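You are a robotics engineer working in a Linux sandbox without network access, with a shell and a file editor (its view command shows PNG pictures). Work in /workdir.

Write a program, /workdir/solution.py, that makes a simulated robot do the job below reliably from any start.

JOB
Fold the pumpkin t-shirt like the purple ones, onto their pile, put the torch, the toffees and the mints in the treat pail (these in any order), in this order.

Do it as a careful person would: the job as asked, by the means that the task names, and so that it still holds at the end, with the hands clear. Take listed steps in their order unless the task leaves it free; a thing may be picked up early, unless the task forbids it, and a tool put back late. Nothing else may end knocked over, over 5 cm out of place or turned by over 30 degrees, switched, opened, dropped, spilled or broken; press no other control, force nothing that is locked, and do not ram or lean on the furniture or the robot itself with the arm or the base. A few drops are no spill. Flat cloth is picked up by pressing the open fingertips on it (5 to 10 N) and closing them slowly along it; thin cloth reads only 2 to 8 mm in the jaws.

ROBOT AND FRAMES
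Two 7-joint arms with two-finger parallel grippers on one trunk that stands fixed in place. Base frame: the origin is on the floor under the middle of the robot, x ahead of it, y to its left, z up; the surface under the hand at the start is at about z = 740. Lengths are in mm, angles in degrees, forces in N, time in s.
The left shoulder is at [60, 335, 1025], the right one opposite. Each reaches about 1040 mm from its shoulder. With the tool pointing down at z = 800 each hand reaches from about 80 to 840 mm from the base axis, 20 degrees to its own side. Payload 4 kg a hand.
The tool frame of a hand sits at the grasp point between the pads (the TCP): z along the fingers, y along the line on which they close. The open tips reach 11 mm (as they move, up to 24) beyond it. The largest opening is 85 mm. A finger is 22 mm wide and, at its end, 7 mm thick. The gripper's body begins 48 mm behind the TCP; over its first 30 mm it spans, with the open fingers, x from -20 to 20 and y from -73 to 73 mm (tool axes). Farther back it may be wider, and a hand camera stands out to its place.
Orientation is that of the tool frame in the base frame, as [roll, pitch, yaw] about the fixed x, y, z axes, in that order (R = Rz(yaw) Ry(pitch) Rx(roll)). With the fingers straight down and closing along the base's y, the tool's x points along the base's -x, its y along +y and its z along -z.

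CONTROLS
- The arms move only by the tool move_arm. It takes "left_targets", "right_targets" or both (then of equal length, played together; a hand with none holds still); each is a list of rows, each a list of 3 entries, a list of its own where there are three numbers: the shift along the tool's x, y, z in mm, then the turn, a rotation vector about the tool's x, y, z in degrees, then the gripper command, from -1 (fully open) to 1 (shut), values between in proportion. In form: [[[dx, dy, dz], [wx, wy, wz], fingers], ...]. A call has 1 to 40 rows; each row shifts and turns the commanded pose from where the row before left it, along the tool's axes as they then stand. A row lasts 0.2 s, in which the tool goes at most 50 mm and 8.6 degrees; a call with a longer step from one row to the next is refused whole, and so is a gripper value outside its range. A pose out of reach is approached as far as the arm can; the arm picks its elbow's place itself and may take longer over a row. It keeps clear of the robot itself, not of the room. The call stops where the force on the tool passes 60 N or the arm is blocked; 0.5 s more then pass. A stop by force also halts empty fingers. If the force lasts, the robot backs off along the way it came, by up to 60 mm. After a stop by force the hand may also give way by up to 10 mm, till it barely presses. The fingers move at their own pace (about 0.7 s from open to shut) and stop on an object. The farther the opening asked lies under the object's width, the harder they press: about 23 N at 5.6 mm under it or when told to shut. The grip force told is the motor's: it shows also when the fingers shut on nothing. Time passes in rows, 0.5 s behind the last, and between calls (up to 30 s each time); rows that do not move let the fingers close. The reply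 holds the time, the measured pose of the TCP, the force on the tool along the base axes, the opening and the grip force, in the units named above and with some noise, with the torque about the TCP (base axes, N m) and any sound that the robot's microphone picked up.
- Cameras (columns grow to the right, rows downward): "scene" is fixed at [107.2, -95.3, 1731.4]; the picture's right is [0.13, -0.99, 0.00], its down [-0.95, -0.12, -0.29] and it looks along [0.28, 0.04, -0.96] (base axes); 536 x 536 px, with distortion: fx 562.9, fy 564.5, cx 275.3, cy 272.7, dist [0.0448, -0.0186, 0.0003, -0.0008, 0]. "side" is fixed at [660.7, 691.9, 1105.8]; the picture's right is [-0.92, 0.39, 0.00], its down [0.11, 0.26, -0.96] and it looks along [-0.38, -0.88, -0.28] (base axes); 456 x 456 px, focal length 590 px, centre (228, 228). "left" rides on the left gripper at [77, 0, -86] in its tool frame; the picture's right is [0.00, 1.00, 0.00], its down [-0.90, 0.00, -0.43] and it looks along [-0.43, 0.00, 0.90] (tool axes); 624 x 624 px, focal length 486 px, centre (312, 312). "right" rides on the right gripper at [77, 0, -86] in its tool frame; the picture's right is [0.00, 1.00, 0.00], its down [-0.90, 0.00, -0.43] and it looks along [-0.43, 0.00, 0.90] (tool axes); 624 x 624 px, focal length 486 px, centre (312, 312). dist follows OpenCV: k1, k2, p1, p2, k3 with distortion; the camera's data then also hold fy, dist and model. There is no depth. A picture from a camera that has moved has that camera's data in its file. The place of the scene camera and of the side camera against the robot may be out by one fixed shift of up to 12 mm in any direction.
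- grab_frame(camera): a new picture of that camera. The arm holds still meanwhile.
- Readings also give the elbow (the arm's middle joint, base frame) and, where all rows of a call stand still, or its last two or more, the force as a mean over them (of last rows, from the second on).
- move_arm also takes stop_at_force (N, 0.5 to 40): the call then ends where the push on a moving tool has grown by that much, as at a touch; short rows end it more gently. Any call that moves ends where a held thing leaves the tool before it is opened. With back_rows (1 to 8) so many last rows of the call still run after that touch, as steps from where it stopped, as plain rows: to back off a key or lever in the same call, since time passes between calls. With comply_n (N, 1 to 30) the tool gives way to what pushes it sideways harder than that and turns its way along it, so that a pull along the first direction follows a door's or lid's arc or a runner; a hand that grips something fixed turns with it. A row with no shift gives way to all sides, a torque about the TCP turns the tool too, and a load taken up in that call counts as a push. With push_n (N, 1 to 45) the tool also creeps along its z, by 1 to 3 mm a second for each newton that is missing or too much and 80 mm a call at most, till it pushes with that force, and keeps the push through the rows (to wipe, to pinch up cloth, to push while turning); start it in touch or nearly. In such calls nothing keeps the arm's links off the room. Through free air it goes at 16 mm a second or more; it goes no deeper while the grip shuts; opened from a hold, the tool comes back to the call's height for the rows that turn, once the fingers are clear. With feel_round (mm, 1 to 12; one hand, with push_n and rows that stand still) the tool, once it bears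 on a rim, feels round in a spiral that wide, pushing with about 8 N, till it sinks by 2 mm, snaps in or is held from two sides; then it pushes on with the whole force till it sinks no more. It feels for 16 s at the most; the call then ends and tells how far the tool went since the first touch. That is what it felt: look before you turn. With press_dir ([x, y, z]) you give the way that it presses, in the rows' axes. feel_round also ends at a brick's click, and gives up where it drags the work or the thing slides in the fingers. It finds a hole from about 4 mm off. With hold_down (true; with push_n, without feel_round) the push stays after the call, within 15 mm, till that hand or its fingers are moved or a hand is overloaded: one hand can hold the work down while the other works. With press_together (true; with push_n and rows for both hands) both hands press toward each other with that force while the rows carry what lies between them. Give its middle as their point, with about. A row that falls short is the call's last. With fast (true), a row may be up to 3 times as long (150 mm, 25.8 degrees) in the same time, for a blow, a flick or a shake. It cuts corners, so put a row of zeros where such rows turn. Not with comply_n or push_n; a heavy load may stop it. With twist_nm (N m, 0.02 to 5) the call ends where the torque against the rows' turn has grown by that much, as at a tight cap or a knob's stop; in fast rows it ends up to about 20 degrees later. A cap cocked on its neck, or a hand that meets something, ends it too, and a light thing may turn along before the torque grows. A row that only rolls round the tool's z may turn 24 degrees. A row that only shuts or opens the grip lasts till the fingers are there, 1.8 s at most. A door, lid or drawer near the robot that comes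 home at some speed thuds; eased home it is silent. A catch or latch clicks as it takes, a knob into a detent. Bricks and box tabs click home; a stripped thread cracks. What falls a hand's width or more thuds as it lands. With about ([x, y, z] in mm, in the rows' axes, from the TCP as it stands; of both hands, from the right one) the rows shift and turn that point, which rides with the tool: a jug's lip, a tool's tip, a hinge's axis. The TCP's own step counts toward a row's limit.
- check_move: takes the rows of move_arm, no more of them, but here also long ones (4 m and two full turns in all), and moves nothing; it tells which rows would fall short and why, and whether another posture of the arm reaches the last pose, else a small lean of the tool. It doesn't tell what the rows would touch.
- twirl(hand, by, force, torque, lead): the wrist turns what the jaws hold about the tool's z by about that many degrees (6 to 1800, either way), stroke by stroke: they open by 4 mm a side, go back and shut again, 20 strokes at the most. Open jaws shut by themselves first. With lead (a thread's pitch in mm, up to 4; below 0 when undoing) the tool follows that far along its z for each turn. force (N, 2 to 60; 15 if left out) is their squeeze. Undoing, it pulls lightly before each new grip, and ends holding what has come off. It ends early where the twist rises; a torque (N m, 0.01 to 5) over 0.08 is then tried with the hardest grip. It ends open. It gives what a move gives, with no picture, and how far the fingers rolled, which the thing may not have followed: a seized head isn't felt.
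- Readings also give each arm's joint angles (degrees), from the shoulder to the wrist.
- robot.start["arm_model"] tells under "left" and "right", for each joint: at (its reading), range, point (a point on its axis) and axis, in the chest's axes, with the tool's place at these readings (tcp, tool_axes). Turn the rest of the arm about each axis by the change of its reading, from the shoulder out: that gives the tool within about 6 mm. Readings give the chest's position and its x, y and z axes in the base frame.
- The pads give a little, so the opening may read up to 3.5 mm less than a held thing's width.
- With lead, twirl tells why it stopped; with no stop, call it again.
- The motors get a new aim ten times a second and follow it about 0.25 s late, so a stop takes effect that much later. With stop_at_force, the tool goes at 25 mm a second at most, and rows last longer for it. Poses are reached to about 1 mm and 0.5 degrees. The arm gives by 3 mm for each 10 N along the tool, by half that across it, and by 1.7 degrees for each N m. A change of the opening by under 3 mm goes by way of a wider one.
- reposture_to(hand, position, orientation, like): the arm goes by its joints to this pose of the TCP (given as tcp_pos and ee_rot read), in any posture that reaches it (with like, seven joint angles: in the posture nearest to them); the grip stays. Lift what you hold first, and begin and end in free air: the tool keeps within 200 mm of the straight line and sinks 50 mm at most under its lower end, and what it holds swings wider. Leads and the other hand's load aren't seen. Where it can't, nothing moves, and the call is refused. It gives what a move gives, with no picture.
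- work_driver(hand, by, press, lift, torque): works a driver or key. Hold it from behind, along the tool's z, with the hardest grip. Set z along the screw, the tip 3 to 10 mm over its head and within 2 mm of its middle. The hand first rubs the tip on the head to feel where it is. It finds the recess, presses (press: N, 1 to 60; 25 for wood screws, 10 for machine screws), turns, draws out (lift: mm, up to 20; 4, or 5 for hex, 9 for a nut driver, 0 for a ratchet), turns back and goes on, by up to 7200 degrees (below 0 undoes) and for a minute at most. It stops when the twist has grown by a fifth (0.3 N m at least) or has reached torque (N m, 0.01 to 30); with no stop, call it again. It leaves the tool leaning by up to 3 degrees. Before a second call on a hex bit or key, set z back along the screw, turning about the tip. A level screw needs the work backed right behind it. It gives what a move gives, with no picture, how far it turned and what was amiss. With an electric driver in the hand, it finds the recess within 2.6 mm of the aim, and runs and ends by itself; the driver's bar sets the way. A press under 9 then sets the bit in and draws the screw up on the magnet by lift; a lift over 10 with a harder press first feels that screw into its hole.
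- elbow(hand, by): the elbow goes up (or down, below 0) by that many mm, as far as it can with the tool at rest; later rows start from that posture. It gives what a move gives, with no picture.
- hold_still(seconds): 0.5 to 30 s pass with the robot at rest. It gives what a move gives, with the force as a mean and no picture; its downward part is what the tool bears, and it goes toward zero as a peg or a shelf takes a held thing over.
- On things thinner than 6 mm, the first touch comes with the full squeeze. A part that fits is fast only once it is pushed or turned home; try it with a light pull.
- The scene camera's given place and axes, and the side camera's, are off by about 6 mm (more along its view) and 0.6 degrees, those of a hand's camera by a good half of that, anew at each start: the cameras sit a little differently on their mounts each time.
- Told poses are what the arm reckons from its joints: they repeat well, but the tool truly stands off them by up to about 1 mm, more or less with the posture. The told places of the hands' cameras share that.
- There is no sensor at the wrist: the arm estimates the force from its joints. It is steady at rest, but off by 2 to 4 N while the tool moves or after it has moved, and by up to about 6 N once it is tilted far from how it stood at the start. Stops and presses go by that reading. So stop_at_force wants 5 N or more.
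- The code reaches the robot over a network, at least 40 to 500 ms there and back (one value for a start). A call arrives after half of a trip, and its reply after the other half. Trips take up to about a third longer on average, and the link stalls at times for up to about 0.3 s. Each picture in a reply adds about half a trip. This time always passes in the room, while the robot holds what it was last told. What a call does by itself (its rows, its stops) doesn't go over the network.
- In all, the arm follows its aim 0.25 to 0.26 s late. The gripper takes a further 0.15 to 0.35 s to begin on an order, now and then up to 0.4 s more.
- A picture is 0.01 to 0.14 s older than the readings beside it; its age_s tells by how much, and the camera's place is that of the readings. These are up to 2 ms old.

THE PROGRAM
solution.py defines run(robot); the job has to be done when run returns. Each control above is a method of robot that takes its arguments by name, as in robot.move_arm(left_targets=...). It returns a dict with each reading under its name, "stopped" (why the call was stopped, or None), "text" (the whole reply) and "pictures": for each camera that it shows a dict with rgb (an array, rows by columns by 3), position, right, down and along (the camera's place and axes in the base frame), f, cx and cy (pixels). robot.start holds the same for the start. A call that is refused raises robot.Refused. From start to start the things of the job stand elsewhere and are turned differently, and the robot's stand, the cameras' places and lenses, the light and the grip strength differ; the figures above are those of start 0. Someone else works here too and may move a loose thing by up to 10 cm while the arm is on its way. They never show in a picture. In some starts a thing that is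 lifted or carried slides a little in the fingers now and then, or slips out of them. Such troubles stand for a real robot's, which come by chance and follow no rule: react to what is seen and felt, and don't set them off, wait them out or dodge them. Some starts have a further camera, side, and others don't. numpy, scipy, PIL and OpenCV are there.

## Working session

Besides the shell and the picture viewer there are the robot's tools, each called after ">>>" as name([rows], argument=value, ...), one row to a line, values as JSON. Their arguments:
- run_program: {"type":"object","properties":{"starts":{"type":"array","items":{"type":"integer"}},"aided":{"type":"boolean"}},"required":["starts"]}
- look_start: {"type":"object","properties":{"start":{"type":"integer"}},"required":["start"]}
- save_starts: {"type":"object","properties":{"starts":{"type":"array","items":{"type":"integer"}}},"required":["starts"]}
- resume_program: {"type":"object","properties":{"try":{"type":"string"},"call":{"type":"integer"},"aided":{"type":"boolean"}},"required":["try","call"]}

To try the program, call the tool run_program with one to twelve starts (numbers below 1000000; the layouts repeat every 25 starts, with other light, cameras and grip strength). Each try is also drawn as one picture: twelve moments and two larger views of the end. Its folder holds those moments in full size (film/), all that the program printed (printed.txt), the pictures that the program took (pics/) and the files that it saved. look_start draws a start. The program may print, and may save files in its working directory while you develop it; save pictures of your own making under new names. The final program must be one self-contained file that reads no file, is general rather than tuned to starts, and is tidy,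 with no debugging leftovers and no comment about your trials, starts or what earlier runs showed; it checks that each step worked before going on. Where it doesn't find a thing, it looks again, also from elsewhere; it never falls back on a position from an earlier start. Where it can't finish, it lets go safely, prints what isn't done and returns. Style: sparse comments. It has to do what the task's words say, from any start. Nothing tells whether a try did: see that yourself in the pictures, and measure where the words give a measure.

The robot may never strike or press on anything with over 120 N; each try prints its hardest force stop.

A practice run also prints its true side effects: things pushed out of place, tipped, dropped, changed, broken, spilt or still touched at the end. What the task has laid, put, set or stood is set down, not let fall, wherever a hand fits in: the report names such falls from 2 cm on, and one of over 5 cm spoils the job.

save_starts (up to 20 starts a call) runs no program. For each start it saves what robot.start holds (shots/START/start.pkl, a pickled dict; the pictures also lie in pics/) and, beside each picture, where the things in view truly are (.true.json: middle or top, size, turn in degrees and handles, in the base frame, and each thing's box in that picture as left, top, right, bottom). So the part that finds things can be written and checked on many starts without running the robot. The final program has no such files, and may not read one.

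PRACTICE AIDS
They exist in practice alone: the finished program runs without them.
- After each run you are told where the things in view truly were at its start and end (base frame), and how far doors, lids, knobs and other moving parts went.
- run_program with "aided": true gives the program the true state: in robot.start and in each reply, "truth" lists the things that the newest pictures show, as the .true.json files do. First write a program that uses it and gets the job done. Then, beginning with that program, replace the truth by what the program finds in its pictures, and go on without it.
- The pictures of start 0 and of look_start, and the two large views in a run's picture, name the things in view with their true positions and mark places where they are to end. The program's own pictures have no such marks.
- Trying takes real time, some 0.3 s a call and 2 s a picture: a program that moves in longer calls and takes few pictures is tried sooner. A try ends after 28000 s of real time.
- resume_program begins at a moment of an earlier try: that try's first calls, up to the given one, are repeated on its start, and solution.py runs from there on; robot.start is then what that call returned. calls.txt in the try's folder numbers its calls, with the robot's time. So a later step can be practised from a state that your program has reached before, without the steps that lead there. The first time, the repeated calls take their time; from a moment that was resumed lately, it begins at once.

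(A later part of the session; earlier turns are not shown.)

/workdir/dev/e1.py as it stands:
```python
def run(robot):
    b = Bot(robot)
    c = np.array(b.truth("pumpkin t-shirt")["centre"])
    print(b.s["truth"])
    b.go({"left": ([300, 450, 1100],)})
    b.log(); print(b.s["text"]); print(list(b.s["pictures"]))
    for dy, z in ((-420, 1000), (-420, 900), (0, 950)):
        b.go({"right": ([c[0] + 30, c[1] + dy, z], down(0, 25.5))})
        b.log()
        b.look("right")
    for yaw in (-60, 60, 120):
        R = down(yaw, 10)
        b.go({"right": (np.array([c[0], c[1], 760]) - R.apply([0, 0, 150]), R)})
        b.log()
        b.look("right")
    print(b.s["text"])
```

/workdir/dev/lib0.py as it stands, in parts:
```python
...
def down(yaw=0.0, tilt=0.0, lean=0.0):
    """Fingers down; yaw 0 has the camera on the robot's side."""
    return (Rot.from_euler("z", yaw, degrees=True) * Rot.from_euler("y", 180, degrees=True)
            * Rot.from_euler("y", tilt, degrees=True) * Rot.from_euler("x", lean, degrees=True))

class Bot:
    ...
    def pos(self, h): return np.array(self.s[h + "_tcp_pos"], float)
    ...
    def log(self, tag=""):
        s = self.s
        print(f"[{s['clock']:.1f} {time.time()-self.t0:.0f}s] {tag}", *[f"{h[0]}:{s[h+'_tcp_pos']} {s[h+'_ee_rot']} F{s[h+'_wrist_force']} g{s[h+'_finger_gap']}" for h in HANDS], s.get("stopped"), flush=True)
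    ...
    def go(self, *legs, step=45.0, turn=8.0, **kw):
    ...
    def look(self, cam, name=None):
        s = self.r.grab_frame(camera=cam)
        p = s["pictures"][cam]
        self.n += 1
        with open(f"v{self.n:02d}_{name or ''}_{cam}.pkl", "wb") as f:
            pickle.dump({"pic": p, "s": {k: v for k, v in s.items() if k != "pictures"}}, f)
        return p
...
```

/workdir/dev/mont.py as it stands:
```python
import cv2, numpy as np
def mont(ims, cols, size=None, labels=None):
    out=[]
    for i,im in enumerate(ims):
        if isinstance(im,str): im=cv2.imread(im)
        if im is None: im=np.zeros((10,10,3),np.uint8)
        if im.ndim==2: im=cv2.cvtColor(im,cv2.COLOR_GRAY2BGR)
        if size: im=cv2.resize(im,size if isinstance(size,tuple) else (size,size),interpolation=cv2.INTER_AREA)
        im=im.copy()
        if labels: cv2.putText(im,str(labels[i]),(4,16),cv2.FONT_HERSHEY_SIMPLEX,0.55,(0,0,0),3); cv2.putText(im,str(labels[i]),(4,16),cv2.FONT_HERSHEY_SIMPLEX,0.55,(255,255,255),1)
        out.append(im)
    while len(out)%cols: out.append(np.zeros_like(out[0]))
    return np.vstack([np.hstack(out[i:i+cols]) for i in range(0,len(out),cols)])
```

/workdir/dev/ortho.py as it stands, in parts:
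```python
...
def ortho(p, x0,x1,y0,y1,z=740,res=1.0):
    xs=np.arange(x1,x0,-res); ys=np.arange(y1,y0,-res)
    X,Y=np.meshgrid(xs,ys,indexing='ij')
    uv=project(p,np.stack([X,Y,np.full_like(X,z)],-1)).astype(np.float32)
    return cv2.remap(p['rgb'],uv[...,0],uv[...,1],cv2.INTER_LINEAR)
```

View /workdir/viz/m.png

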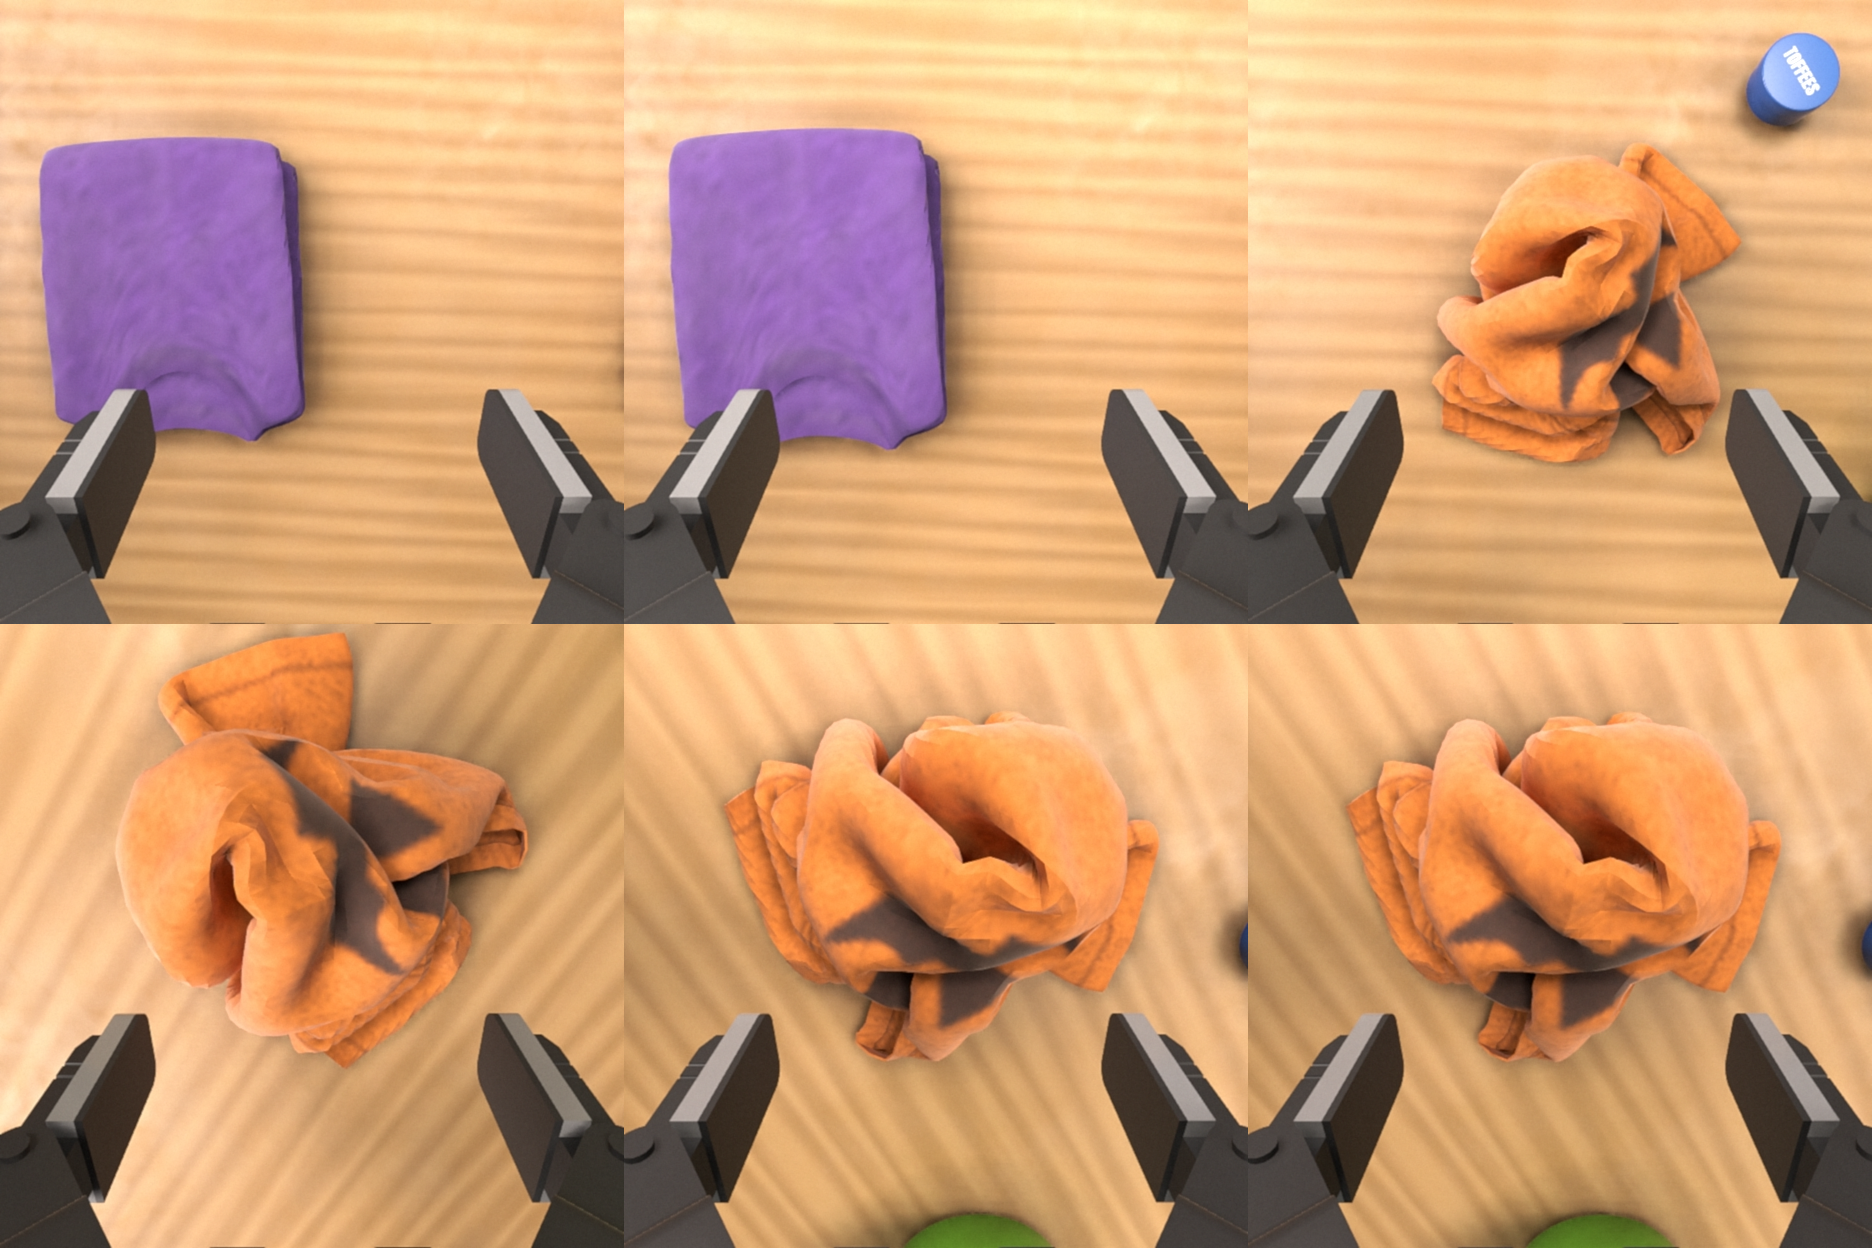

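View /workdir/runs/005_start1/film.png

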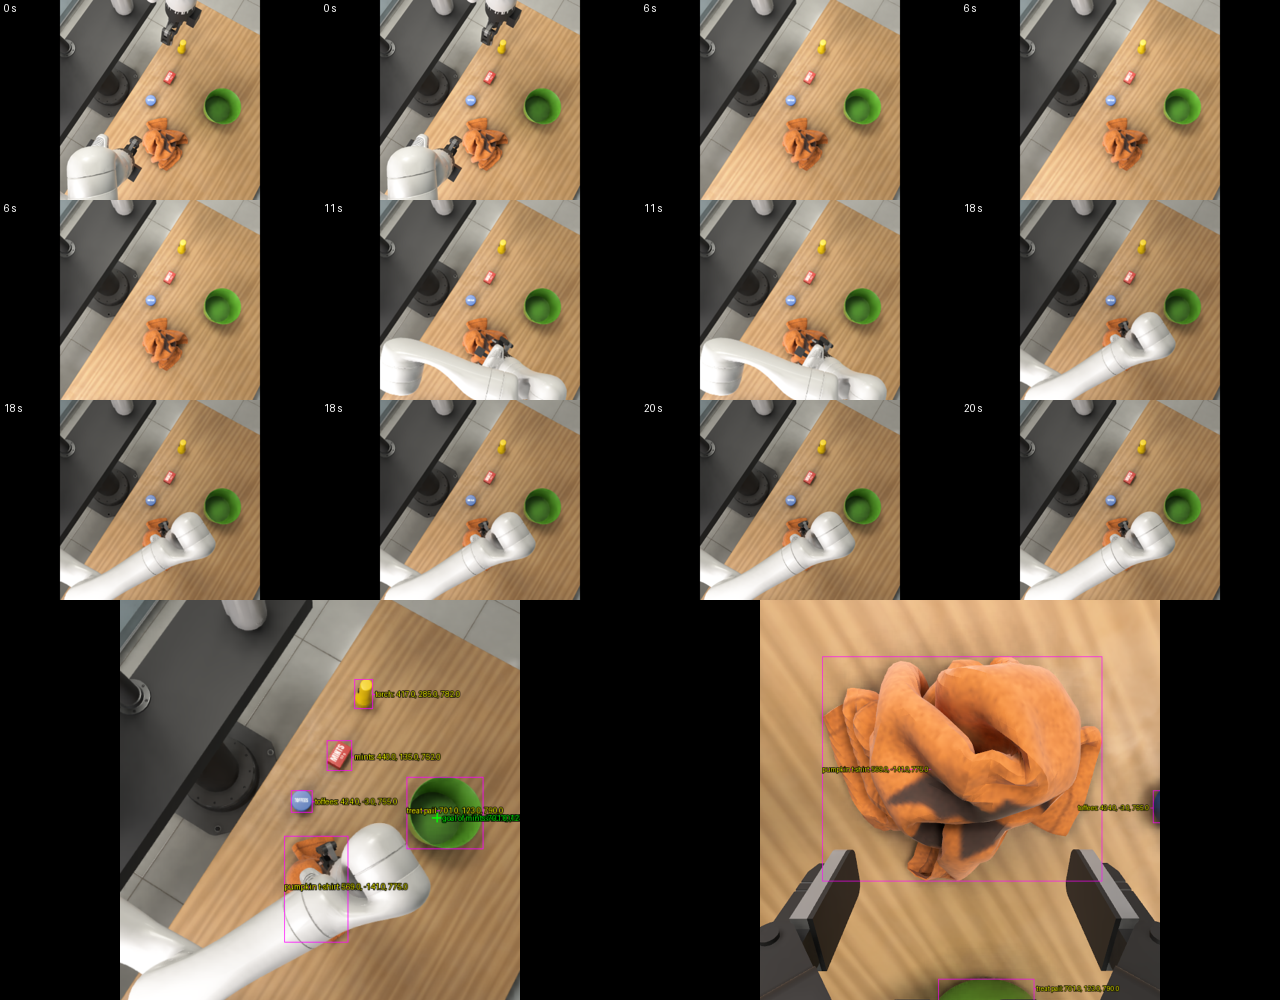

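```bash
cd /workdir; cat > dev/view.py <<'E'
import sys,glob,pickle,os
sys.path.insert(0,'/workdir/dev')
from mont import *; from ortho import *
def load(f):
    return pickle.load(open(f,'rb'))
def truth(d,name='pumpkin t-shirt'):
    for t in d['s'].get('truth') or []:
        if t['name']==name and 'centre' in t: return t
def oview(d,cx,cy,half=200,z=742,res=None,size=600,grid=50,marks=True):
    res=res or 2*half/size
    o=ortho(d['pic'],cx-half,cx+half,cy-half,cy+half,z,res)[:size,:size,::-1].copy()
    px=lambda x,y:(int(round((cy+half-y)/res)),int(round((cx+half-x)/res)))
    if grid:
      for x in range(int((cx-half)//grid+1)*grid,int(cx+half),grid):
        for y in range(int((cy-half)//grid+1)*grid,int(cy+half),grid):
            cv2.drawMarker(o,px(x,y),(255,255,255),cv2.MARKER_CROSS,5,1)
        cv2.putText(o,str(x),(0,px(x,0)[1]+4),0,0.38,(0,0,0),1)
      for y in range(int((cy-half)//grid+1)*grid,int(cy+half),grid):
        cv2.putText(o,str(y),(px(0,y)[0]-14,size-4),0,0.38,(0,0,0),1)
    t=truth(d)
    if t and marks:
        for i,c in enumerate(t['own_corners']+[t['neck']]):
            cv2.circle(o,px(c[0],c[1]),4,(255,0,0),1); cv2.putText(o,str(i),px(c[0],c[1]),0,0.5,(255,0,0),1)
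    return o
def views(run): return sorted(glob.glob(f'/workdir/runs/{run}*/v*.pkl'))
if __name__=='__main__':
    fs=views(sys.argv[1])
    if len(sys.argv)>2: fs=eval('fs['+sys.argv[2]+']')
    size=int(sys.argv[3]) if len(sys.argv)>3 else 460
    cv2.imwrite('/workdir/viz/m.png',mont([load(f)['pic']['rgb'][...,::-1] for f in fs],min(len(fs),max(1,1500//size)),size,[os.path.basename(f)[:-4] for f in fs]))
E
python3 -c "
import sys; sys.path.insert(0,'dev')
from view import *
fs=views('005')
cv2.imwrite('viz/m.png',mont([oview(load(fs[2]),569,-141,150),oview(load(fs[1]),569,-560,150,z=780)],2))"
```

```text
(no output)
```

View /workdir/viz/m.png

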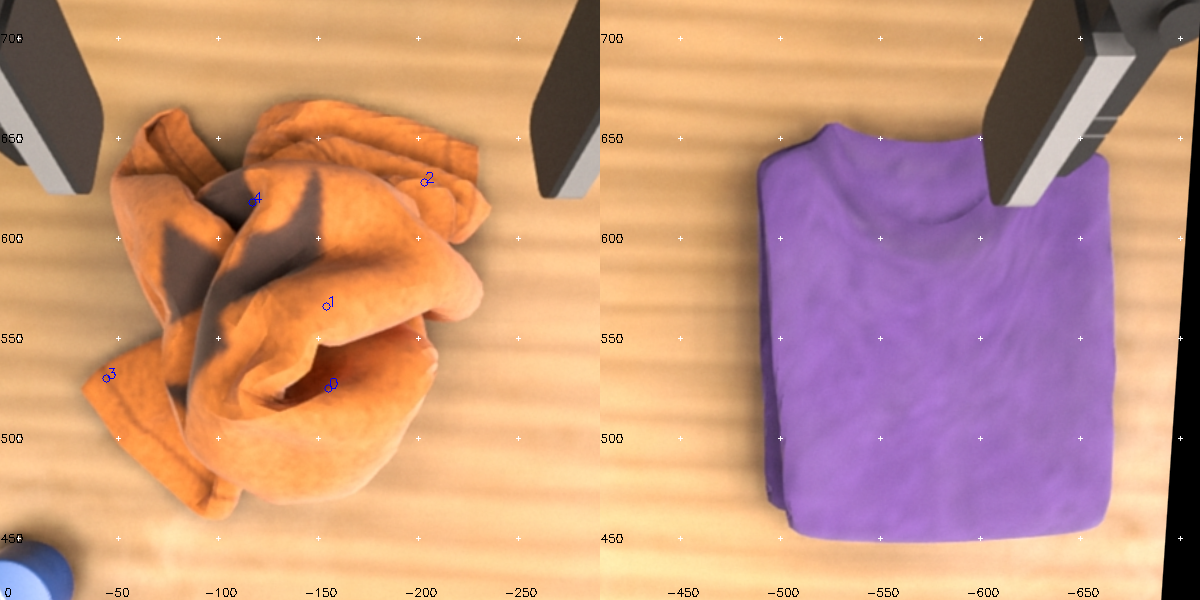

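```bash
cd /workdir; cat >> dev/lib0.py <<'E'
    def tr(self):
        t = self.truth("pumpkin t-shirt")
        if t: print("   truth", t["own_corners"], t["neck"], t["lies_open"], t["top_z"], flush=True)

def gcmd(mm):
    return float(np.clip(1 - mm / 42.5, -1, 1))

def pinch(b, h, xy, R, opening=45, z=740, push=8, n=8, hover=60):
    ax = R.apply([0, 0, 1])
    tip = np.array([xy[0], xy[1], z])
    b.go({h: (tip - ax * 22 + [0, 0, hover], R, gcmd(opening))}, {h: (tip - ax * 22 + [0, 0, 12],), "step": 25})
    b.log("over")
    b.go({h: (b.pos(h) - [0, 0, 25],)}, step=3, stop_at_force=6)
    b.log("touch")
    rows = [[[0, 0, 0], [0, 0, 0], float(g)] for g in [gcmd(opening)] * 2 + list(np.linspace(gcmd(opening), 1, n)) + [1, 1]]
    b.s = b.r.move_arm(**{h + "_targets": rows}, push_n=push)
    b.grip[h] = 1
    b.log("pinched")
E
cat > dev/e2.py <<'E'
def run(robot):
    b = Bot(robot)
    b.go({"right": ([600, -330, 950], down(-170)), "left": ([480, 30, 950], down(46))})
    b.log()
    pinch(b, "right", (640, -210), down(-180))
    b.look("right"); b.tr()
    pinch(b, "left", (520, -52), down(46, 0, 0), opening=40)
    b.look("left"); b.tr()
    b.go({"left": (b.pos("left") + [0, 0, 60],), "right": (b.pos("right") + [0, 0, 60],)}, step=20)
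    b.log(); b.look("side"); b.tr()
    b.go({"left": ([550, -30, 1200], down(90)), "right": ([550, -370, 1200], down(-180))}, step=30)
    b.log(); b.look("side"); b.look("scene"); b.tr()
E
cat dev/lib0.py dev/e2.py > solution.py
```

```text
(no output)
```

>>> run_program(starts=[1], aided=true)

```text
start 1: the program ran to its end; ended at 33 s after 14 calls; force stops 0; side effects: pumpkin tee is still touched; picture: runs/006_start1/film.png
truly, at the start (base frame, mm): pumpkin t-shirt middle [569.0, -141.0, 775.0], its own corners (two of the hem, then the upper outer ends) [[525.0, -155.0, 743.0], [566.0, -154.0, 741.0], [628.0, -203.0, 741.0], [530.0, -44.0, 741.0]], the middle of its top edge [618.0, -117.0, 747.0], 21% lying open; torch middle [417.0, 285.0, 782.0], turned -63.0 degrees; treat pail top [701.0, 123.0, 744.0], turned -81.0 degrees; toffees middle [424.0, -3.0, 755.0], turned 31.0 degrees; mints middle [440.0, 135.0, 752.0], turned 91.0 degrees; treat pail middle [701.0, 123.0, 790.0], turned -81.0 degrees
truly, at the end (base frame, mm): pumpkin t-shirt middle [546.0, -225.0, 1002.0], its own corners (two of the hem, then the upper outer ends) [[544.0, -122.0, 798.0], [548.0, -391.0, 877.0], [554.0, -358.0, 1110.0], [547.0, -16.0, 1105.0]], the middle of its top edge [569.0, -215.0, 950.0], 19% lying open; torch middle [417.0, 285.0, 782.0], turned -63.0 degrees; treat pail top [701.0, 123.0, 744.0], turned -81.0 degrees; toffees middle [424.0, -3.0, 755.0], turned 31.0 degrees; mints middle [440.0, 135.0, 752.0], turned 91.0 degrees; treat pail middle [701.0, 123.0, 790.0], turned -81.0 degrees; folded t-shirt middle [555.0, -584.0, 771.0], turned -89.0 degrees
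[5.0 6s]  l:[480.2, 30.5, 950.1] [179.8, 0.0, -134.0] F[-0.5, 2.4, 1.1] g85.1 r:[600.0, -330.6, 949.7] [-179.7, 0.2, 9.6] F[-0.9, 0.3, 1.6] g85.1 None
[7.1 13s] over l:[479.7, 29.9, 950.3] [179.9, 0.0, -134.1] F[-1.0, 1.8, -0.1] g85.1 r:[639.2, -210.4, 773.4] [179.7, 0.1, 0.2] F[-0.4, 0.7, 1.9] g45.1 None
[9.0 31s] touch l:[479.7, 29.9, 950.3] [179.9, 0.0, -134.1] F[-0.1, 1.5, -0.1] g85.1 r:[639.9, -210.8, 765.7] [179.8, 0.2, 0.2] F[-0.9, 0.2, 2.4] g45.1 stopped in row 6 (right hand): the force on the tool changed by as much as was asked; the commanded pose now lies on the row's line, as far along as the tool got
[18.2 125s] pinched l:[479.6, 30.0, 950.3] [179.9, 0.0, -134.1] F[0.6, 1.7, 0.6] g85.1 r:[641.0, -209.0, 767.2] [-180.0, -0.3, 0.5] F[-1.1, 2.5, 8.3] g6.7 None
   truth [[525.0, -155.0, 743.0], [566.0, -154.0, 741.0], [626.0, -209.0, 741.0], [530.0, -44.0, 741.0]] [620.0, -116.0, 745.0] 0.2 856.0
[20.3 149s] over l:[519.9, -52.4, 773.3] [-180.0, -0.2, -133.9] F[1.1, 0.6, 0.3] g40.0 r:[641.0, -209.1, 767.3] [179.9, -0.3, 0.5] F[-1.0, 2.8, 6.9] g6.7 None
[22.2 173s] touch l:[520.6, -53.0, 764.8] [-179.8, -0.1, -134.0] F[0.3, 1.8, 0.9] g40.0 r:[640.9, -209.0, 768.0] [-180.0, -0.3, 0.5] F[-0.3, 0.5, 2.5] g6.7 stopped in row 7 (left hand): the force on the tool changed by as much as was asked; the commanded pose now lies on the row's line, as far along as the tool got
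[26.5 226s] pinched l:[522.2, -54.5, 765.9] [-179.2, 0.1, -134.0] F[1.8, -0.1, 8.1] g3.2 r:[640.9, -209.0, 768.0] [179.9, -0.3, 0.5] F[-0.8, 0.5, 2.4] g6.7 None
   truth [[525.0, -155.0, 743.0], [566.0, -154.0, 741.0], [625.0, -209.0, 741.0], [535.0, -41.0, 746.0]] [619.0, -115.0, 745.0] 0.2 847.0
[28.4 250s]  l:[520.6, -52.7, 820.0] [-179.8, 0.1, -134.0] F[1.4, 0.1, 0.3] g3.2 r:[641.3, -209.3, 827.3] [179.9, -0.2, 0.5] F[-0.8, -0.3, 1.2] g4.0 None
   truth [[524.0, -155.0, 743.0], [566.0, -154.0, 741.0], [632.0, -221.0, 794.0], [533.0, -40.0, 800.0]] [616.0, -111.0, 743.0] 0.21 837.0
[32.1 284s]  l:[544.3, -34.4, 1126.3] [-179.9, -0.1, -98.6] F[0.4, 1.3, 0.3] g3.2 r:[561.9, -347.7, 1146.2] [-180.0, -0.4, 0.0] F[-0.2, 0.6, 0.0] g4.0 None
   truth [[545.0, -122.0, 798.0], [532.0, -389.0, 876.0], [553.0, -358.0, 1110.0], [547.0, -16.0, 1105.0]] [567.0, -215.0, 949.0] 0.2 1143.0
```

```bash
cd /workdir; ls runs; python3 dev/view.py 006 : 500
```

```text
002_start1
004_start23
005_start1
006_start1
```

View /workdir/viz/m.png

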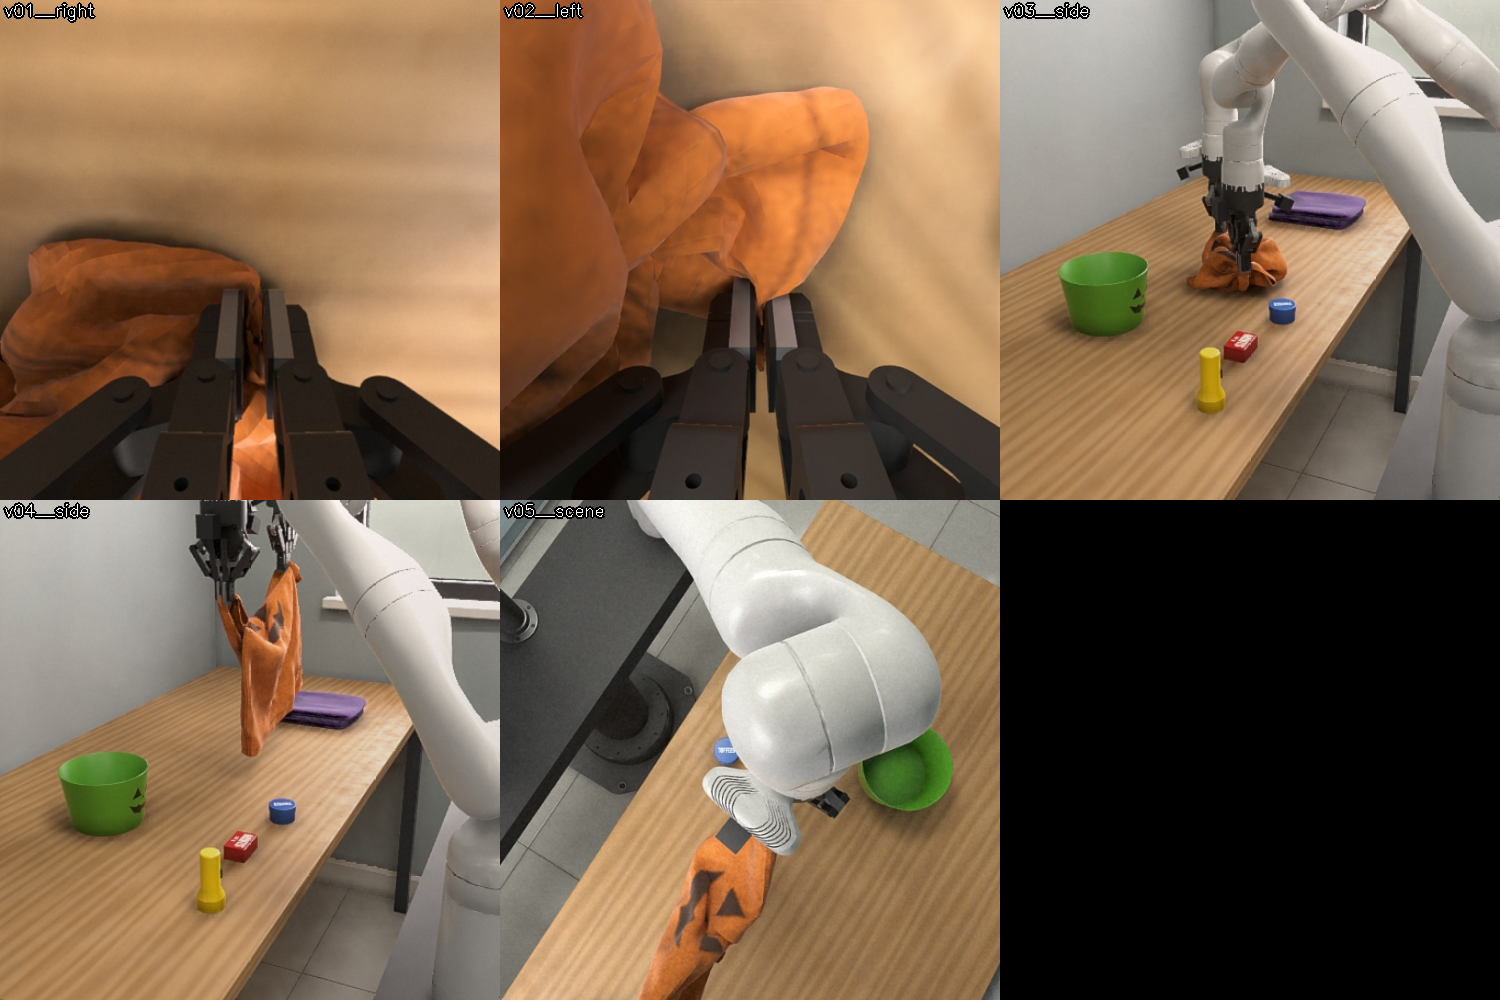

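```bash
cd /workdir; cat > dev/p0_head.py <<'E'
import math
from collections import namedtuple

import cv2
import numpy as np
from scipy import ndimage, optimize
from scipy.spatial.transform import Rotation as Rot

E
cat > dev/p1_motion.py <<'E'
# ---------------------------------------------------------------- motion

HANDS = ("left", "right")
SIDE = {"left": 1, "right": -1}
SHOULDER = {"left": np.array([60.0, 335.0, 1025.0]), "right": np.array([60.0, -335.0, 1025.0])}
UPPER_ARM, FOREARM, WRIST = 421.0, 314.0, 310.0
TIP = 24.0
UP = np.array([0.0, 0.0, 1.0])


class Failed(Exception):
    pass


def vec(*parts):
    return np.hstack(parts).astype(float)


def unit(degrees):
    return np.array([math.cos(math.radians(degrees)), math.sin(math.radians(degrees))])


def heading(v):
    return math.degrees(math.atan2(v[1], v[0]))


def wrap(angle, period=360.0):
    return (angle + period / 2) % period - period / 2


def norm(v):
    return float(np.linalg.norm(v))


def tip_reach(gap):
    """How far the fingertips stand beyond the TCP at this opening."""
    return math.sqrt(56.7 ** 2 - (gap / 2 - 5.5) ** 2) - 32.0


class Pose(namedtuple("Pose", "tip yaw lean gap")):
    """Place of the shut fingertips, heading of the camera side, lean of the fingers, opening."""

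    def rot(self):
        tilt = Rot.from_rotvec([self.lean[1], -self.lean[0], 0.0], degrees=True)
        return tilt * Rot.from_euler("xz", [180.0, self.yaw], degrees=True)

    def tcp(self):
        return self.tip - TIP * self.rot().apply(UP)

    def but(self, **changes):
        return self._replace(**changes)

    def moved(self, *shift):
        return self._replace(tip=self.tip + vec(*shift))

    def toward(self, other, t):
        return Pose(*(a + (b - a) * t for a, b in zip(self, other)))


def pose(tip, yaw=0.0, lean=(0.0, 0.0), gap=0.0):
    return Pose(vec(tip), float(yaw), vec(lean), float(gap))


def azimuth(hand, point):
    return heading(np.asarray(point)[:2] - SHOULDER[hand][:2])


def slack(hand, p):
    """Room left to the arm's limits with the elbow up; below 0 the pose is out of reach."""
    axis = p.rot().apply(UP)
    arm = p.tip - (TIP + WRIST) * axis - SHOULDER[hand]
    d = norm(arm)
    room = min(722.0 - d, d - 270.0)
    if room < 0:
        return room
    along = arm / d
    above = UP - along * along[2]
    a = (UPPER_ARM ** 2 - FOREARM ** 2 + d * d) / (2 * d)
    elbow = along * a + above / norm(above) * math.sqrt(UPPER_ARM ** 2 - a * a)
    bend = math.degrees(math.acos(np.clip((arm - elbow) @ axis / FOREARM, -1, 1)))
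    return min(room, 3 * (110.0 - bend))


def reaching(hand, tip, yaw=0.0, gap=0.0, way=None, least=0.0, most=75.0, room=8.0):
    """The most upright pose that reaches the point, leaning along the heading `way`."""
    way = unit(azimuth(hand, tip) if way is None else way)
    for tilt in np.arange(least, most + 0.1, 2.5):
        p = pose(tip, yaw, way * tilt, gap)
        if slack(hand, p) >= room:
            return p
    return None


class Body:
    """The two arms, moved through absolute poses."""

    def __init__(self, robot):
        self.robot = robot
        self.state = robot.start
        self.aim = {}
        for hand in HANDS:
            roll = azimuth(hand, self.state[hand + "_tcp_pos"]) - SIDE[hand] * self.state[hand + "_joint angles"][6]
            gap = self.gap(hand)
            self.aim[hand] = self.measured(hand, pose((0, 0, 0), roll, gap=min(gap, 85.0) if gap > 15 else 0.0))

    def gap(self, hand):
        return self.state[hand + "_finger_gap"]

    def force(self, hand):
        return vec(self.state[hand + "_wrist_force"])

    def measured(self, hand, like=None):
        like = like or self.aim[hand]
        rot = Rot.from_euler("xyz", self.state[hand + "_ee_rot"], degrees=True)
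        axis = rot.apply(UP)
        lean = axis[:2] / max(norm(axis[:2]), 1e-9) * math.degrees(math.acos(np.clip(-axis[2], -1, 1)))
        upright = Rot.from_rotvec([-lean[1], lean[0], 0.0], degrees=True) * rot
        yaw = like.yaw + wrap(heading(upright.apply([1.0, 0.0, 0.0])) - like.yaw)
        return pose(vec(self.state[hand + "_tcp_pos"]) + TIP * axis, yaw, lean, like.gap)

    def paths(self, legs, step):
        """Each leg maps hands to poses; "step" and "rows" set its pace."""
        now = {h: self.aim[h] for h in HANDS if any(h in leg for leg in legs)}
        paths = {h: [] for h in now}
        for leg in legs:
            rows = leg.get("rows", 1)
            for h, a in now.items():
                b = leg.get(h, a)
                turn = math.hypot(b.yaw - a.yaw, norm(b.lean - a.lean))
                only_rolls = norm(b.tip - a.tip) + norm(b.lean - a.lean) < 1e-6
                rows = max(rows, math.ceil(turn / (23.0 if only_rolls else 7.8)),
                           math.ceil(norm(b.tcp() - a.tcp()) / leg.get("step", step)))
            for h, a in now.items():
                now[h] = leg.get(h, a)
                paths[h] += [a.toward(now[h], k / rows) for k in range(1, rows + 1)]
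        return paths

    def rows(self, hand, path):
        rows, a = [], self.aim[hand]
        for b in path:
            back = a.rot().inv()
            rows.append([back.apply(b.tcp() - a.tcp()).tolist(), (back * b.rot()).as_rotvec(degrees=True).tolist(),
                         float(np.clip(1 - b.gap / 42.5, -1, 1))])
            a = b
        return rows

    def move(self, *legs, step=48.0, **options):
        """Returns why the move was stopped, or None."""
        paths = self.paths(legs, step)
        for first in range(0, len(next(iter(paths.values()))), 40):
            part = {h: path[first:first + 40] for h, path in paths.items()}
            self.state = self.robot.move_arm(**{h + "_targets": self.rows(h, p) for h, p in part.items()}, **options)
            for h, path in part.items():
                self.aim[h] = path[-1]
                actual = self.measured(h)
                pressing = self.force(h)[2] > 3.5 and actual.tip[2] > path[-1].tip[2]
                off = norm(actual.tip - path[-1].tip) + abs(actual.yaw - path[-1].yaw) + norm(actual.lean - path[-1].lean)
                if self.state["stopped"] or "out of reach" in self.state["text"] or off > (14.0 if pressing else 4.0):
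                    self.aim[h] = actual
            if self.state["stopped"]:
                return self.state["stopped"]
        return None

    def picture(self, camera):
        self.state = self.robot.grab_frame(camera=camera)
        return self.state["pictures"][camera]


E
cat > dev/dbg.py <<'E'
import time, pickle
_T0 = time.time(); _N = [0]
def log(b, tag=""):
    s = b.state
    out = []
    for h in HANDS:
        m = b.measured(h)
        out.append(f"{h[0]}:{np.round(m.tip).astype(int).tolist()} y{m.yaw:.0f} l{np.round(m.lean).astype(int).tolist()} F{s[h+'_wrist_force']} g{s[h+'_finger_gap']}")
    extra = [l for l in s["text"].split("\n") if "out of reach" in l or "stopped" in l or "sound" in l or "clear" in l]
    print(f"[{s['clock']:.1f} {time.time()-_T0:.0f}s] {tag}", *out, *[e[:220] for e in extra], flush=True)
def truth(b, name="pumpkin t-shirt"):
    for t in b.state.get("truth") or []:
        if t["name"] == name and "centre" in t:
            return t
def tr(b):
    t = truth(b)
    if t: print("   truth", np.array(t["own_corners"] + [t["neck"]], int).tolist(), t["lies_open"], t["top_z"], flush=True)
_picture = Body.picture
def _saved(self, camera):
    p = _picture(self, camera)
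    _N[0] += 1
    with open(f"v{_N[0]:02d}_{camera}.pkl", "wb") as f:
        pickle.dump({"pic": p, "s": {k: v for k, v in self.state.items() if k != "pictures"}}, f)
    tr(self)
    return p
Body.picture = _saved
_move = Body.move
def _logged(self, *a, **k):
    r = _move(self, *a, **k)
    log(self)
    return r
Body.move = _logged
E
cat > dev/e3.py <<'E'
def pinch(b, at, opening=40.0, press=2.0, hover=50):
    over = {h: p.but(gap=opening).moved(0, 0, hover) for h, p in at.items()}
    near = {h: p.but(gap=opening).moved(0, 0, 8) for h, p in at.items()}
    g = lambda gap: {h: p.but(gap=gap).moved(0, 0, -press + tip_reach(gap) - TIP) for h, p in at.items()}
    return b.move(over, near, {**g(opening), "rows": 2}, g(opening), {**g(0), "rows": 4}, {**g(0), "rows": 2})

def run(robot):
    b = Body(robot)
    t = truth(b); c = vec(t["centre"][:2]); oc = np.array(t["own_corners"])
    th = heading(oc[3] - oc[2]) - 121.6
    loc = lambda x, y: c + x * unit(th) + y * unit(th + 90)
    A, B = loc(-49, 89), loc(71, -69)
    b.move({h: b.aim[h].but(yaw=0.0) for h in HANDS})
    at = {"left": reaching("left", vec(A, 741), th - 44, way=th - 44), "right": reaching("right", vec(B, 741), th, way=th)}
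    print(th, at)
    b.move({h: p.moved(0, 0, 150).but(gap=40.0) for h, p in at.items()})
    pinch(b, at)
    yc = c[1]; x0 = c[0] - 220
    def both(x, half, z, lean):
        return {h: pose((x, yc + SIDE[h] * half, z), 0, (lean, 0)) for h in HANDS}
    b.move({h: b.aim[h].moved(0, 0, 80) for h in HANDS}, both(x0 + 330, 210, 1130, 35))
    b.picture("side")
    for half in (230, 245):
        b.move(both(x0 + 330, half, 1130, 35), {"rows": 2, "left": both(x0 + 330, half, 1130, 35)["left"]})
    b.picture("side"); b.picture("scene")
    b.move(both(x0 + 450, 245, 1130, 35), both(x0 + 430, 245, 1040, 30), both(x0 + 100, 245, 780, 10), both(x0+50, 245, 750, 0), step=40)
    b.picture("side")
    b.move({**{h: b.aim[h].but(gap=40.0) for h in HANDS}, "rows": 2}, {h: b.aim[h].but(gap=40.0).moved(0, 0, 100) for h in HANDS},
           {"left": pose((300, 450, 1000), 0, gap=85), "right": pose((x0 + 230, yc, 1150), 0, (26, 0), 85)})
    b.picture("right"); b.picture("scene"); b.picture("side")
E
cat dev/p0_head.py dev/p1_motion.py dev/dbg.py dev/e3.py > solution.py; grep -A6 "^20 " viz/info.txt; grep -A6 "^8 " viz/info.txt
```

```text
20 ['scene', 'right', 'left', 'side'] [ 722.4  -38.4 1682.8] (536, 536, 3) 468 (624, 624, 3)
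     pumpkin t-shirt [486.0, -110.0, 775.0] None None None 0.2 858.0
     torch [511.0, 321.0, 782.0] [40.0, 40.0, 85.0] 6.0 0 None None
     toffees [376.0, 207.0, 755.0] [48.0, 48.0, 30.0] -98.0 0 None None
     mints [481.0, 400.0, 752.0] [55.0, 36.0, 24.0] 78.0 0 None None
     treat pail [701.0, 324.0, 790.0] [150.0, 146.0, 100.0] -126.0 0 None None
21 ['scene', 'right', 'left', 'side'] [ 709.4  -10.2 1731. ] (536, 536, 3) 561 (624, 624, 3)
8 ['scene', 'right', 'left', 'side'] [ 518.5 -170.9 2004.1] (536, 536, 3) 723 (624, 624, 3)
     pumpkin t-shirt [503.0, -121.0, 775.0] None None None 0.21 858.0
     torch [258.0, 202.0, 782.0] [40.0, 40.0, 85.0] 54.0 0 None None
     toffees [423.0, 314.0, 755.0] [48.0, 48.0, 30.0] 164.0 0 None None
     mints [354.0, 158.0, 752.0] [55.0, 36.0, 24.0] -36.0 0 None None
     treat pail [575.0, 238.0, 790.0] [150.0, 146.0, 100.0] -56.0 0 None None
9 ['scene', 'right', 'left', 'side'] [ 420.6   79.7 1720.8] (536, 536, 3) 432 (624, 624, 3)
```

>>> run_program(starts=[20,8], aided=true)

```text
start 20: the program ran to its end; ended at 29 s after 15 calls; force stops 0; side effects: pumpkin tee is still touched; picture: runs/007_start20/film.png
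truly, at the start (base frame, mm): pumpkin t-shirt middle [486.0, -110.0, 775.0], its own corners (two of the hem, then the upper outer ends) [[442.0, -121.0, 743.0], [483.0, -123.0, 741.0], [541.0, -176.0, 741.0], [454.0, -11.0, 741.0]], the middle of its top edge [537.0, -89.0, 746.0], 20% lying open; torch middle [511.0, 321.0, 782.0], turned 6.0 degrees; treat pail top [701.0, 324.0, 744.0], turned -126.0 degrees; toffees middle [376.0, 207.0, 755.0], turned -98.0 degrees; mints middle [481.0, 400.0, 752.0], turned 78.0 degrees; treat pail middle [701.0, 324.0, 790.0], turned -126.0 degrees
truly, at the end (base frame, mm): pumpkin t-shirt middle [369.0, -182.0, 748.0], its own corners (two of the hem, then the upper outer ends) [[529.0, -27.0, 742.0], [534.0, -322.0, 742.0], [315.0, -349.0, 745.0], [327.0, 48.0, 746.0]], the middle of its top edge [401.0, -160.0, 746.0], 59% lying open; torch middle [511.0, 321.0, 782.0], turned 6.0 degrees; treat pail top [701.0, 324.0, 744.0], turned -126.0 degrees; toffees middle [376.0, 207.0, 755.0], turned -98.0 degrees; mints middle [481.0, 400.0, 752.0], turned 78.0 degrees; folded t-shirt middle [505.0, -435.0, 771.0], turned -89.0 degrees; folded t-shirt middle [515.0, -431.0, 750.0], turned -91.0 degrees; treat pail middle [701.0, 324.0, 790.0], turned -126.0 degrees
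[3.5 4s]  l:[426, 433, 1080] y-0 l[0, 0] F[-2.0, -1.2, 0.0] g85.3 r:[377, -4, 1039] y-0 l[0, 0] F[-3.0, 0.4, 0.6] g85.3
-3.7985412200658573 {'left': Pose(tip=array([443.00376152, -17.94934288, 741.        ]), yaw=-47.79854122006586, lean=array([ 0., -0.]), gap=0.0), 'right': Pose(tip=array([ 552.27287782, -183.55206092,  741.        ]), yaw=-3.7985412200658573, lean=array([ 0., -0.]), gap=0.0)}
[7.3 8s]  l:[443, -18, 892] y-48 l[0, 0] F[-1.2, 0.8, 0.9] g39.9 r:[552, -184, 891] y-4 l[0, 0] F[-1.5, 2.9, -1.5] g40.3
[12.9 49s]  l:[443, -19, 742] y-48 l[0, 0] F[-1.5, -1.5, 4.0] g3.6 r:[554, -183, 743] y-4 l[0, 0] F[-3.2, 1.4, 7.0] g4.0
[15.7 78s]  l:[596, 100, 1131] y-0 l[35, 0] F[-3.2, -6.8, -1.4] g3.6 r:[597, -320, 1131] y-0 l[35, 0] F[-0.6, 4.6, -0.4] g3.6
   truth [[598, -13, 849], [576, -287, 870], [596, -321, 1114], [597, 101, 1131], [633, -104, 1035]] 0.18 1156.0
[17.4 93s]  l:[594, 114, 1132] y-1 l[35, -1] F[-2.4, -10.2, -2.4] g3.6 r:[596, -335, 1131] y0 l[35, 1] F[-1.1, 8.4, -1.7] g4.0
[18.7 104s]  l:[594, 127, 1130] y-1 l[35, -1] F[-2.6, -17.2, -1.5] g4.4 r:[596, -348, 1129] y1 l[35, 1] F[-2.0, 17.7, 0.2] g4.0
   truth [[601, -13, 874], [581, -277, 883], [595, -344, 1114], [596, 129, 1130], [647, -107, 1069]] 0.21 1154.0
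   truth [[601, -13, 874], [582, -277, 883], [595, -344, 1114], [596, 129, 1130], [644, -107, 1068]] 0.21 1154.0
[24.2 149s]  l:[321, 132, 751] y1 l[1, -1] F[-4.6, -23.7, 1.2] g5.2 r:[316, -358, 752] y-1 l[0, 1] F[0.0, 23.5, -0.5] g4.0
   truth [[552, -17, 742], [527, -297, 743], [316, -352, 745], [323, 134, 749], [392, -117, 758]] 0.57 792.0
[27.7 173s]  l:[321, 122, 751] y-0 l[1, -3] F[-3.2, -0.1, 0.4] g19.9 r:[316, -350, 752] y-1 l[0, 2] F[-2.2, 1.1, -2.1] g19.5 left hand out of reach, approached as far as the arm can: row 1 (row 1: the arm can't take that pose from this posture; short by 0.0 mm and 4.0 degrees)
   truth [[529, -27, 742], [534, -322, 742], [315, -349, 745], [327, 48, 746], [401, -160, 746]] 0.59 777.0
   truth [[529, -27, 742], [534, -322, 742], [315, -349, 745], [327, 48, 746], [401, -160, 746]] 0.59 777.0
   truth [[529, -27, 742], [534, -322, 742], [315, -349, 745], [327, 48, 746], [401, -160, 746]] 0.59 777.0

start 8: the program ran to its end; ended at 31 s after 15 calls; force stops 1, the hardest at 60 N; side effects: none; picture: runs/007_start8/film.png
truly, at the start (base frame, mm): pumpkin t-shirt middle [503.0, -121.0, 775.0], its own corners (two of the hem, then the upper outer ends) [[464.0, -145.0, 743.0], [504.0, -135.0, 741.0], [574.0, -169.0, 741.0], [444.0, -36.0, 741.0]], the middle of its top edge [547.0, -87.0, 747.0], 21% lying open; torch middle [258.0, 202.0, 782.0], turned 54.0 degrees; treat pail top [575.0, 238.0, 744.0], turned -56.0 degrees; toffees middle [423.0, 314.0, 755.0], turned 164.0 degrees; mints middle [354.0, 158.0, 752.0], turned -36.0 degrees; treat pail middle [575.0, 238.0, 790.0], turned -56.0 degrees
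truly, at the end (base frame, mm): pumpkin t-shirt middle [503.0, -121.0, 775.0], its own corners (two of the hem, then the upper outer ends) [[464.0, -145.0, 743.0], [504.0, -135.0, 741.0], [574.0, -169.0, 741.0], [444.0, -36.0, 741.0]], the middle of its top edge [547.0, -87.0, 747.0], 21% lying open; torch middle [258.0, 202.0, 782.0], turned 54.0 degrees; treat pail top [575.0, 238.0, 744.0], turned -56.0 degrees; toffees middle [423.0, 314.0, 755.0], turned 164.0 degrees; mints middle [354.0, 158.0, 752.0], turned -36.0 degrees; treat pail middle [575.0, 238.0, 790.0], turned -56.0 degrees
[3.5 5s]  l:[439, 321, 1088] y-0 l[0, 0] F[-0.8, 0.3, 0.0] g85.1 r:[374, -37, 996] y-0 l[0, 0] F[-1.8, -0.7, -1.1] g85.1
12.7464643193222 {'left': Pose(tip=array([435.57084407, -45.00454664, 741.        ]), yaw=-31.2535356806778, lean=array([ 0., -0.]), gap=0.0), 'right': Pose(tip=array([ 587.47424162, -172.63431517,  741.        ]), yaw=12.7464643193222, lean=array([0., 0.]), gap=0.0)}
[6.4 9s]  l:[436, -5, 913] y-28 l[0, 0] F[-3.2, -1.5, 2.4] g40.3 r:[587, -173, 890] y13 l[0, 0] F[0.0, 0.1, 0.6] g39.5 left hand out of reach, approached as far as the arm can: row 9 (row 9: the arm would meet the other arm; short by 46.0 mm and 3.0 degrees)
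[11.1 14s]  l:[436, -20, 863] y-29 l[0, 0] F[-1.4, -0.5, 1.1] g40.3 r:[588, -172, 825] y13 l[0, 0] F[-0.9, -0.1, -0.6] g39.5 left hand out of reach, approached as far as the arm can: row 2 (row 2: the arm would meet the other arm; short by 33.0 mm and 1.0 degrees)
[13.8 18s]  l:[612, 90, 1131] y-0 l[35, 0] F[-2.5, -0.2, 1.4] g0.0 r:[612, -331, 1130] y0 l[35, 0] F[-1.5, 0.5, 1.0] g0.0
   truth [[464, -145, 743], [504, -135, 741], [574, -169, 741], [444, -36, 741], [547, -87, 747]] 0.21 858.0
[15.9 23s]  l:[613, 109, 1130] y-0 l[35, 0] F[-4.3, 0.7, 1.5] g0.0 r:[612, -350, 1130] y0 l[35, 0] F[-1.0, 1.0, 0.0] g0.0
[17.5 25s]  l:[613, 125, 1130] y-0 l[35, 0] F[-3.1, 0.9, 1.1] g0.0 r:[613, -365, 1130] y0 l[35, 0] F[-0.8, 0.4, 2.1] g0.0
   truth [[464, -145, 743], [504, -135, 741], [574, -169, 741], [444, -36, 741], [547, -87, 747]] 0.21 858.0
   truth [[464, -145, 743], [504, -135, 741], [574, -169, 741], [444, -36, 741], [547, -87, 747]] 0.21 858.0
[23.4 36s]  l:[386, 124, 782] y0 l[10, 0] F[-0.2, -0.7, -0.6] g0.0 r:[386, -367, 783] y0 l[10, 0] F[-1.6, -1.9, 7.3] g0.8 stopped in row 19 (right hand): the force on the tool passed its limit at 60 N (the readings are from after the stop); the commanded pose is now the measured one
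   truth [[464, -145, 743], [504, -135, 741], [574, -169, 741], [444, -36, 741], [547, -87, 747]] 0.21 858.0
[29.0 45s]  l:[302, 450, 999] y-0 l[0, 0] F[-0.7, -0.3, 1.6] g85.1 r:[512, -121, 1151] y-0 l[26, 0] F[-1.2, 0.3, 0.3] g85.1
   truth [[464, -145, 743], [504, -135, 741], [574, -169, 741], [444, -36, 741], [547, -87, 747]] 0.21 858.0
   truth [[464, -145, 743], [504, -135, 741], [574, -169, 741], [444, -36, 741], [547, -87, 747]] 0.21 858.0
   truth [[464, -145, 743], [504, -135, 741], [574, -169, 741], [444, -36, 741], [547, -87, 747]] 0.21 858.0
```

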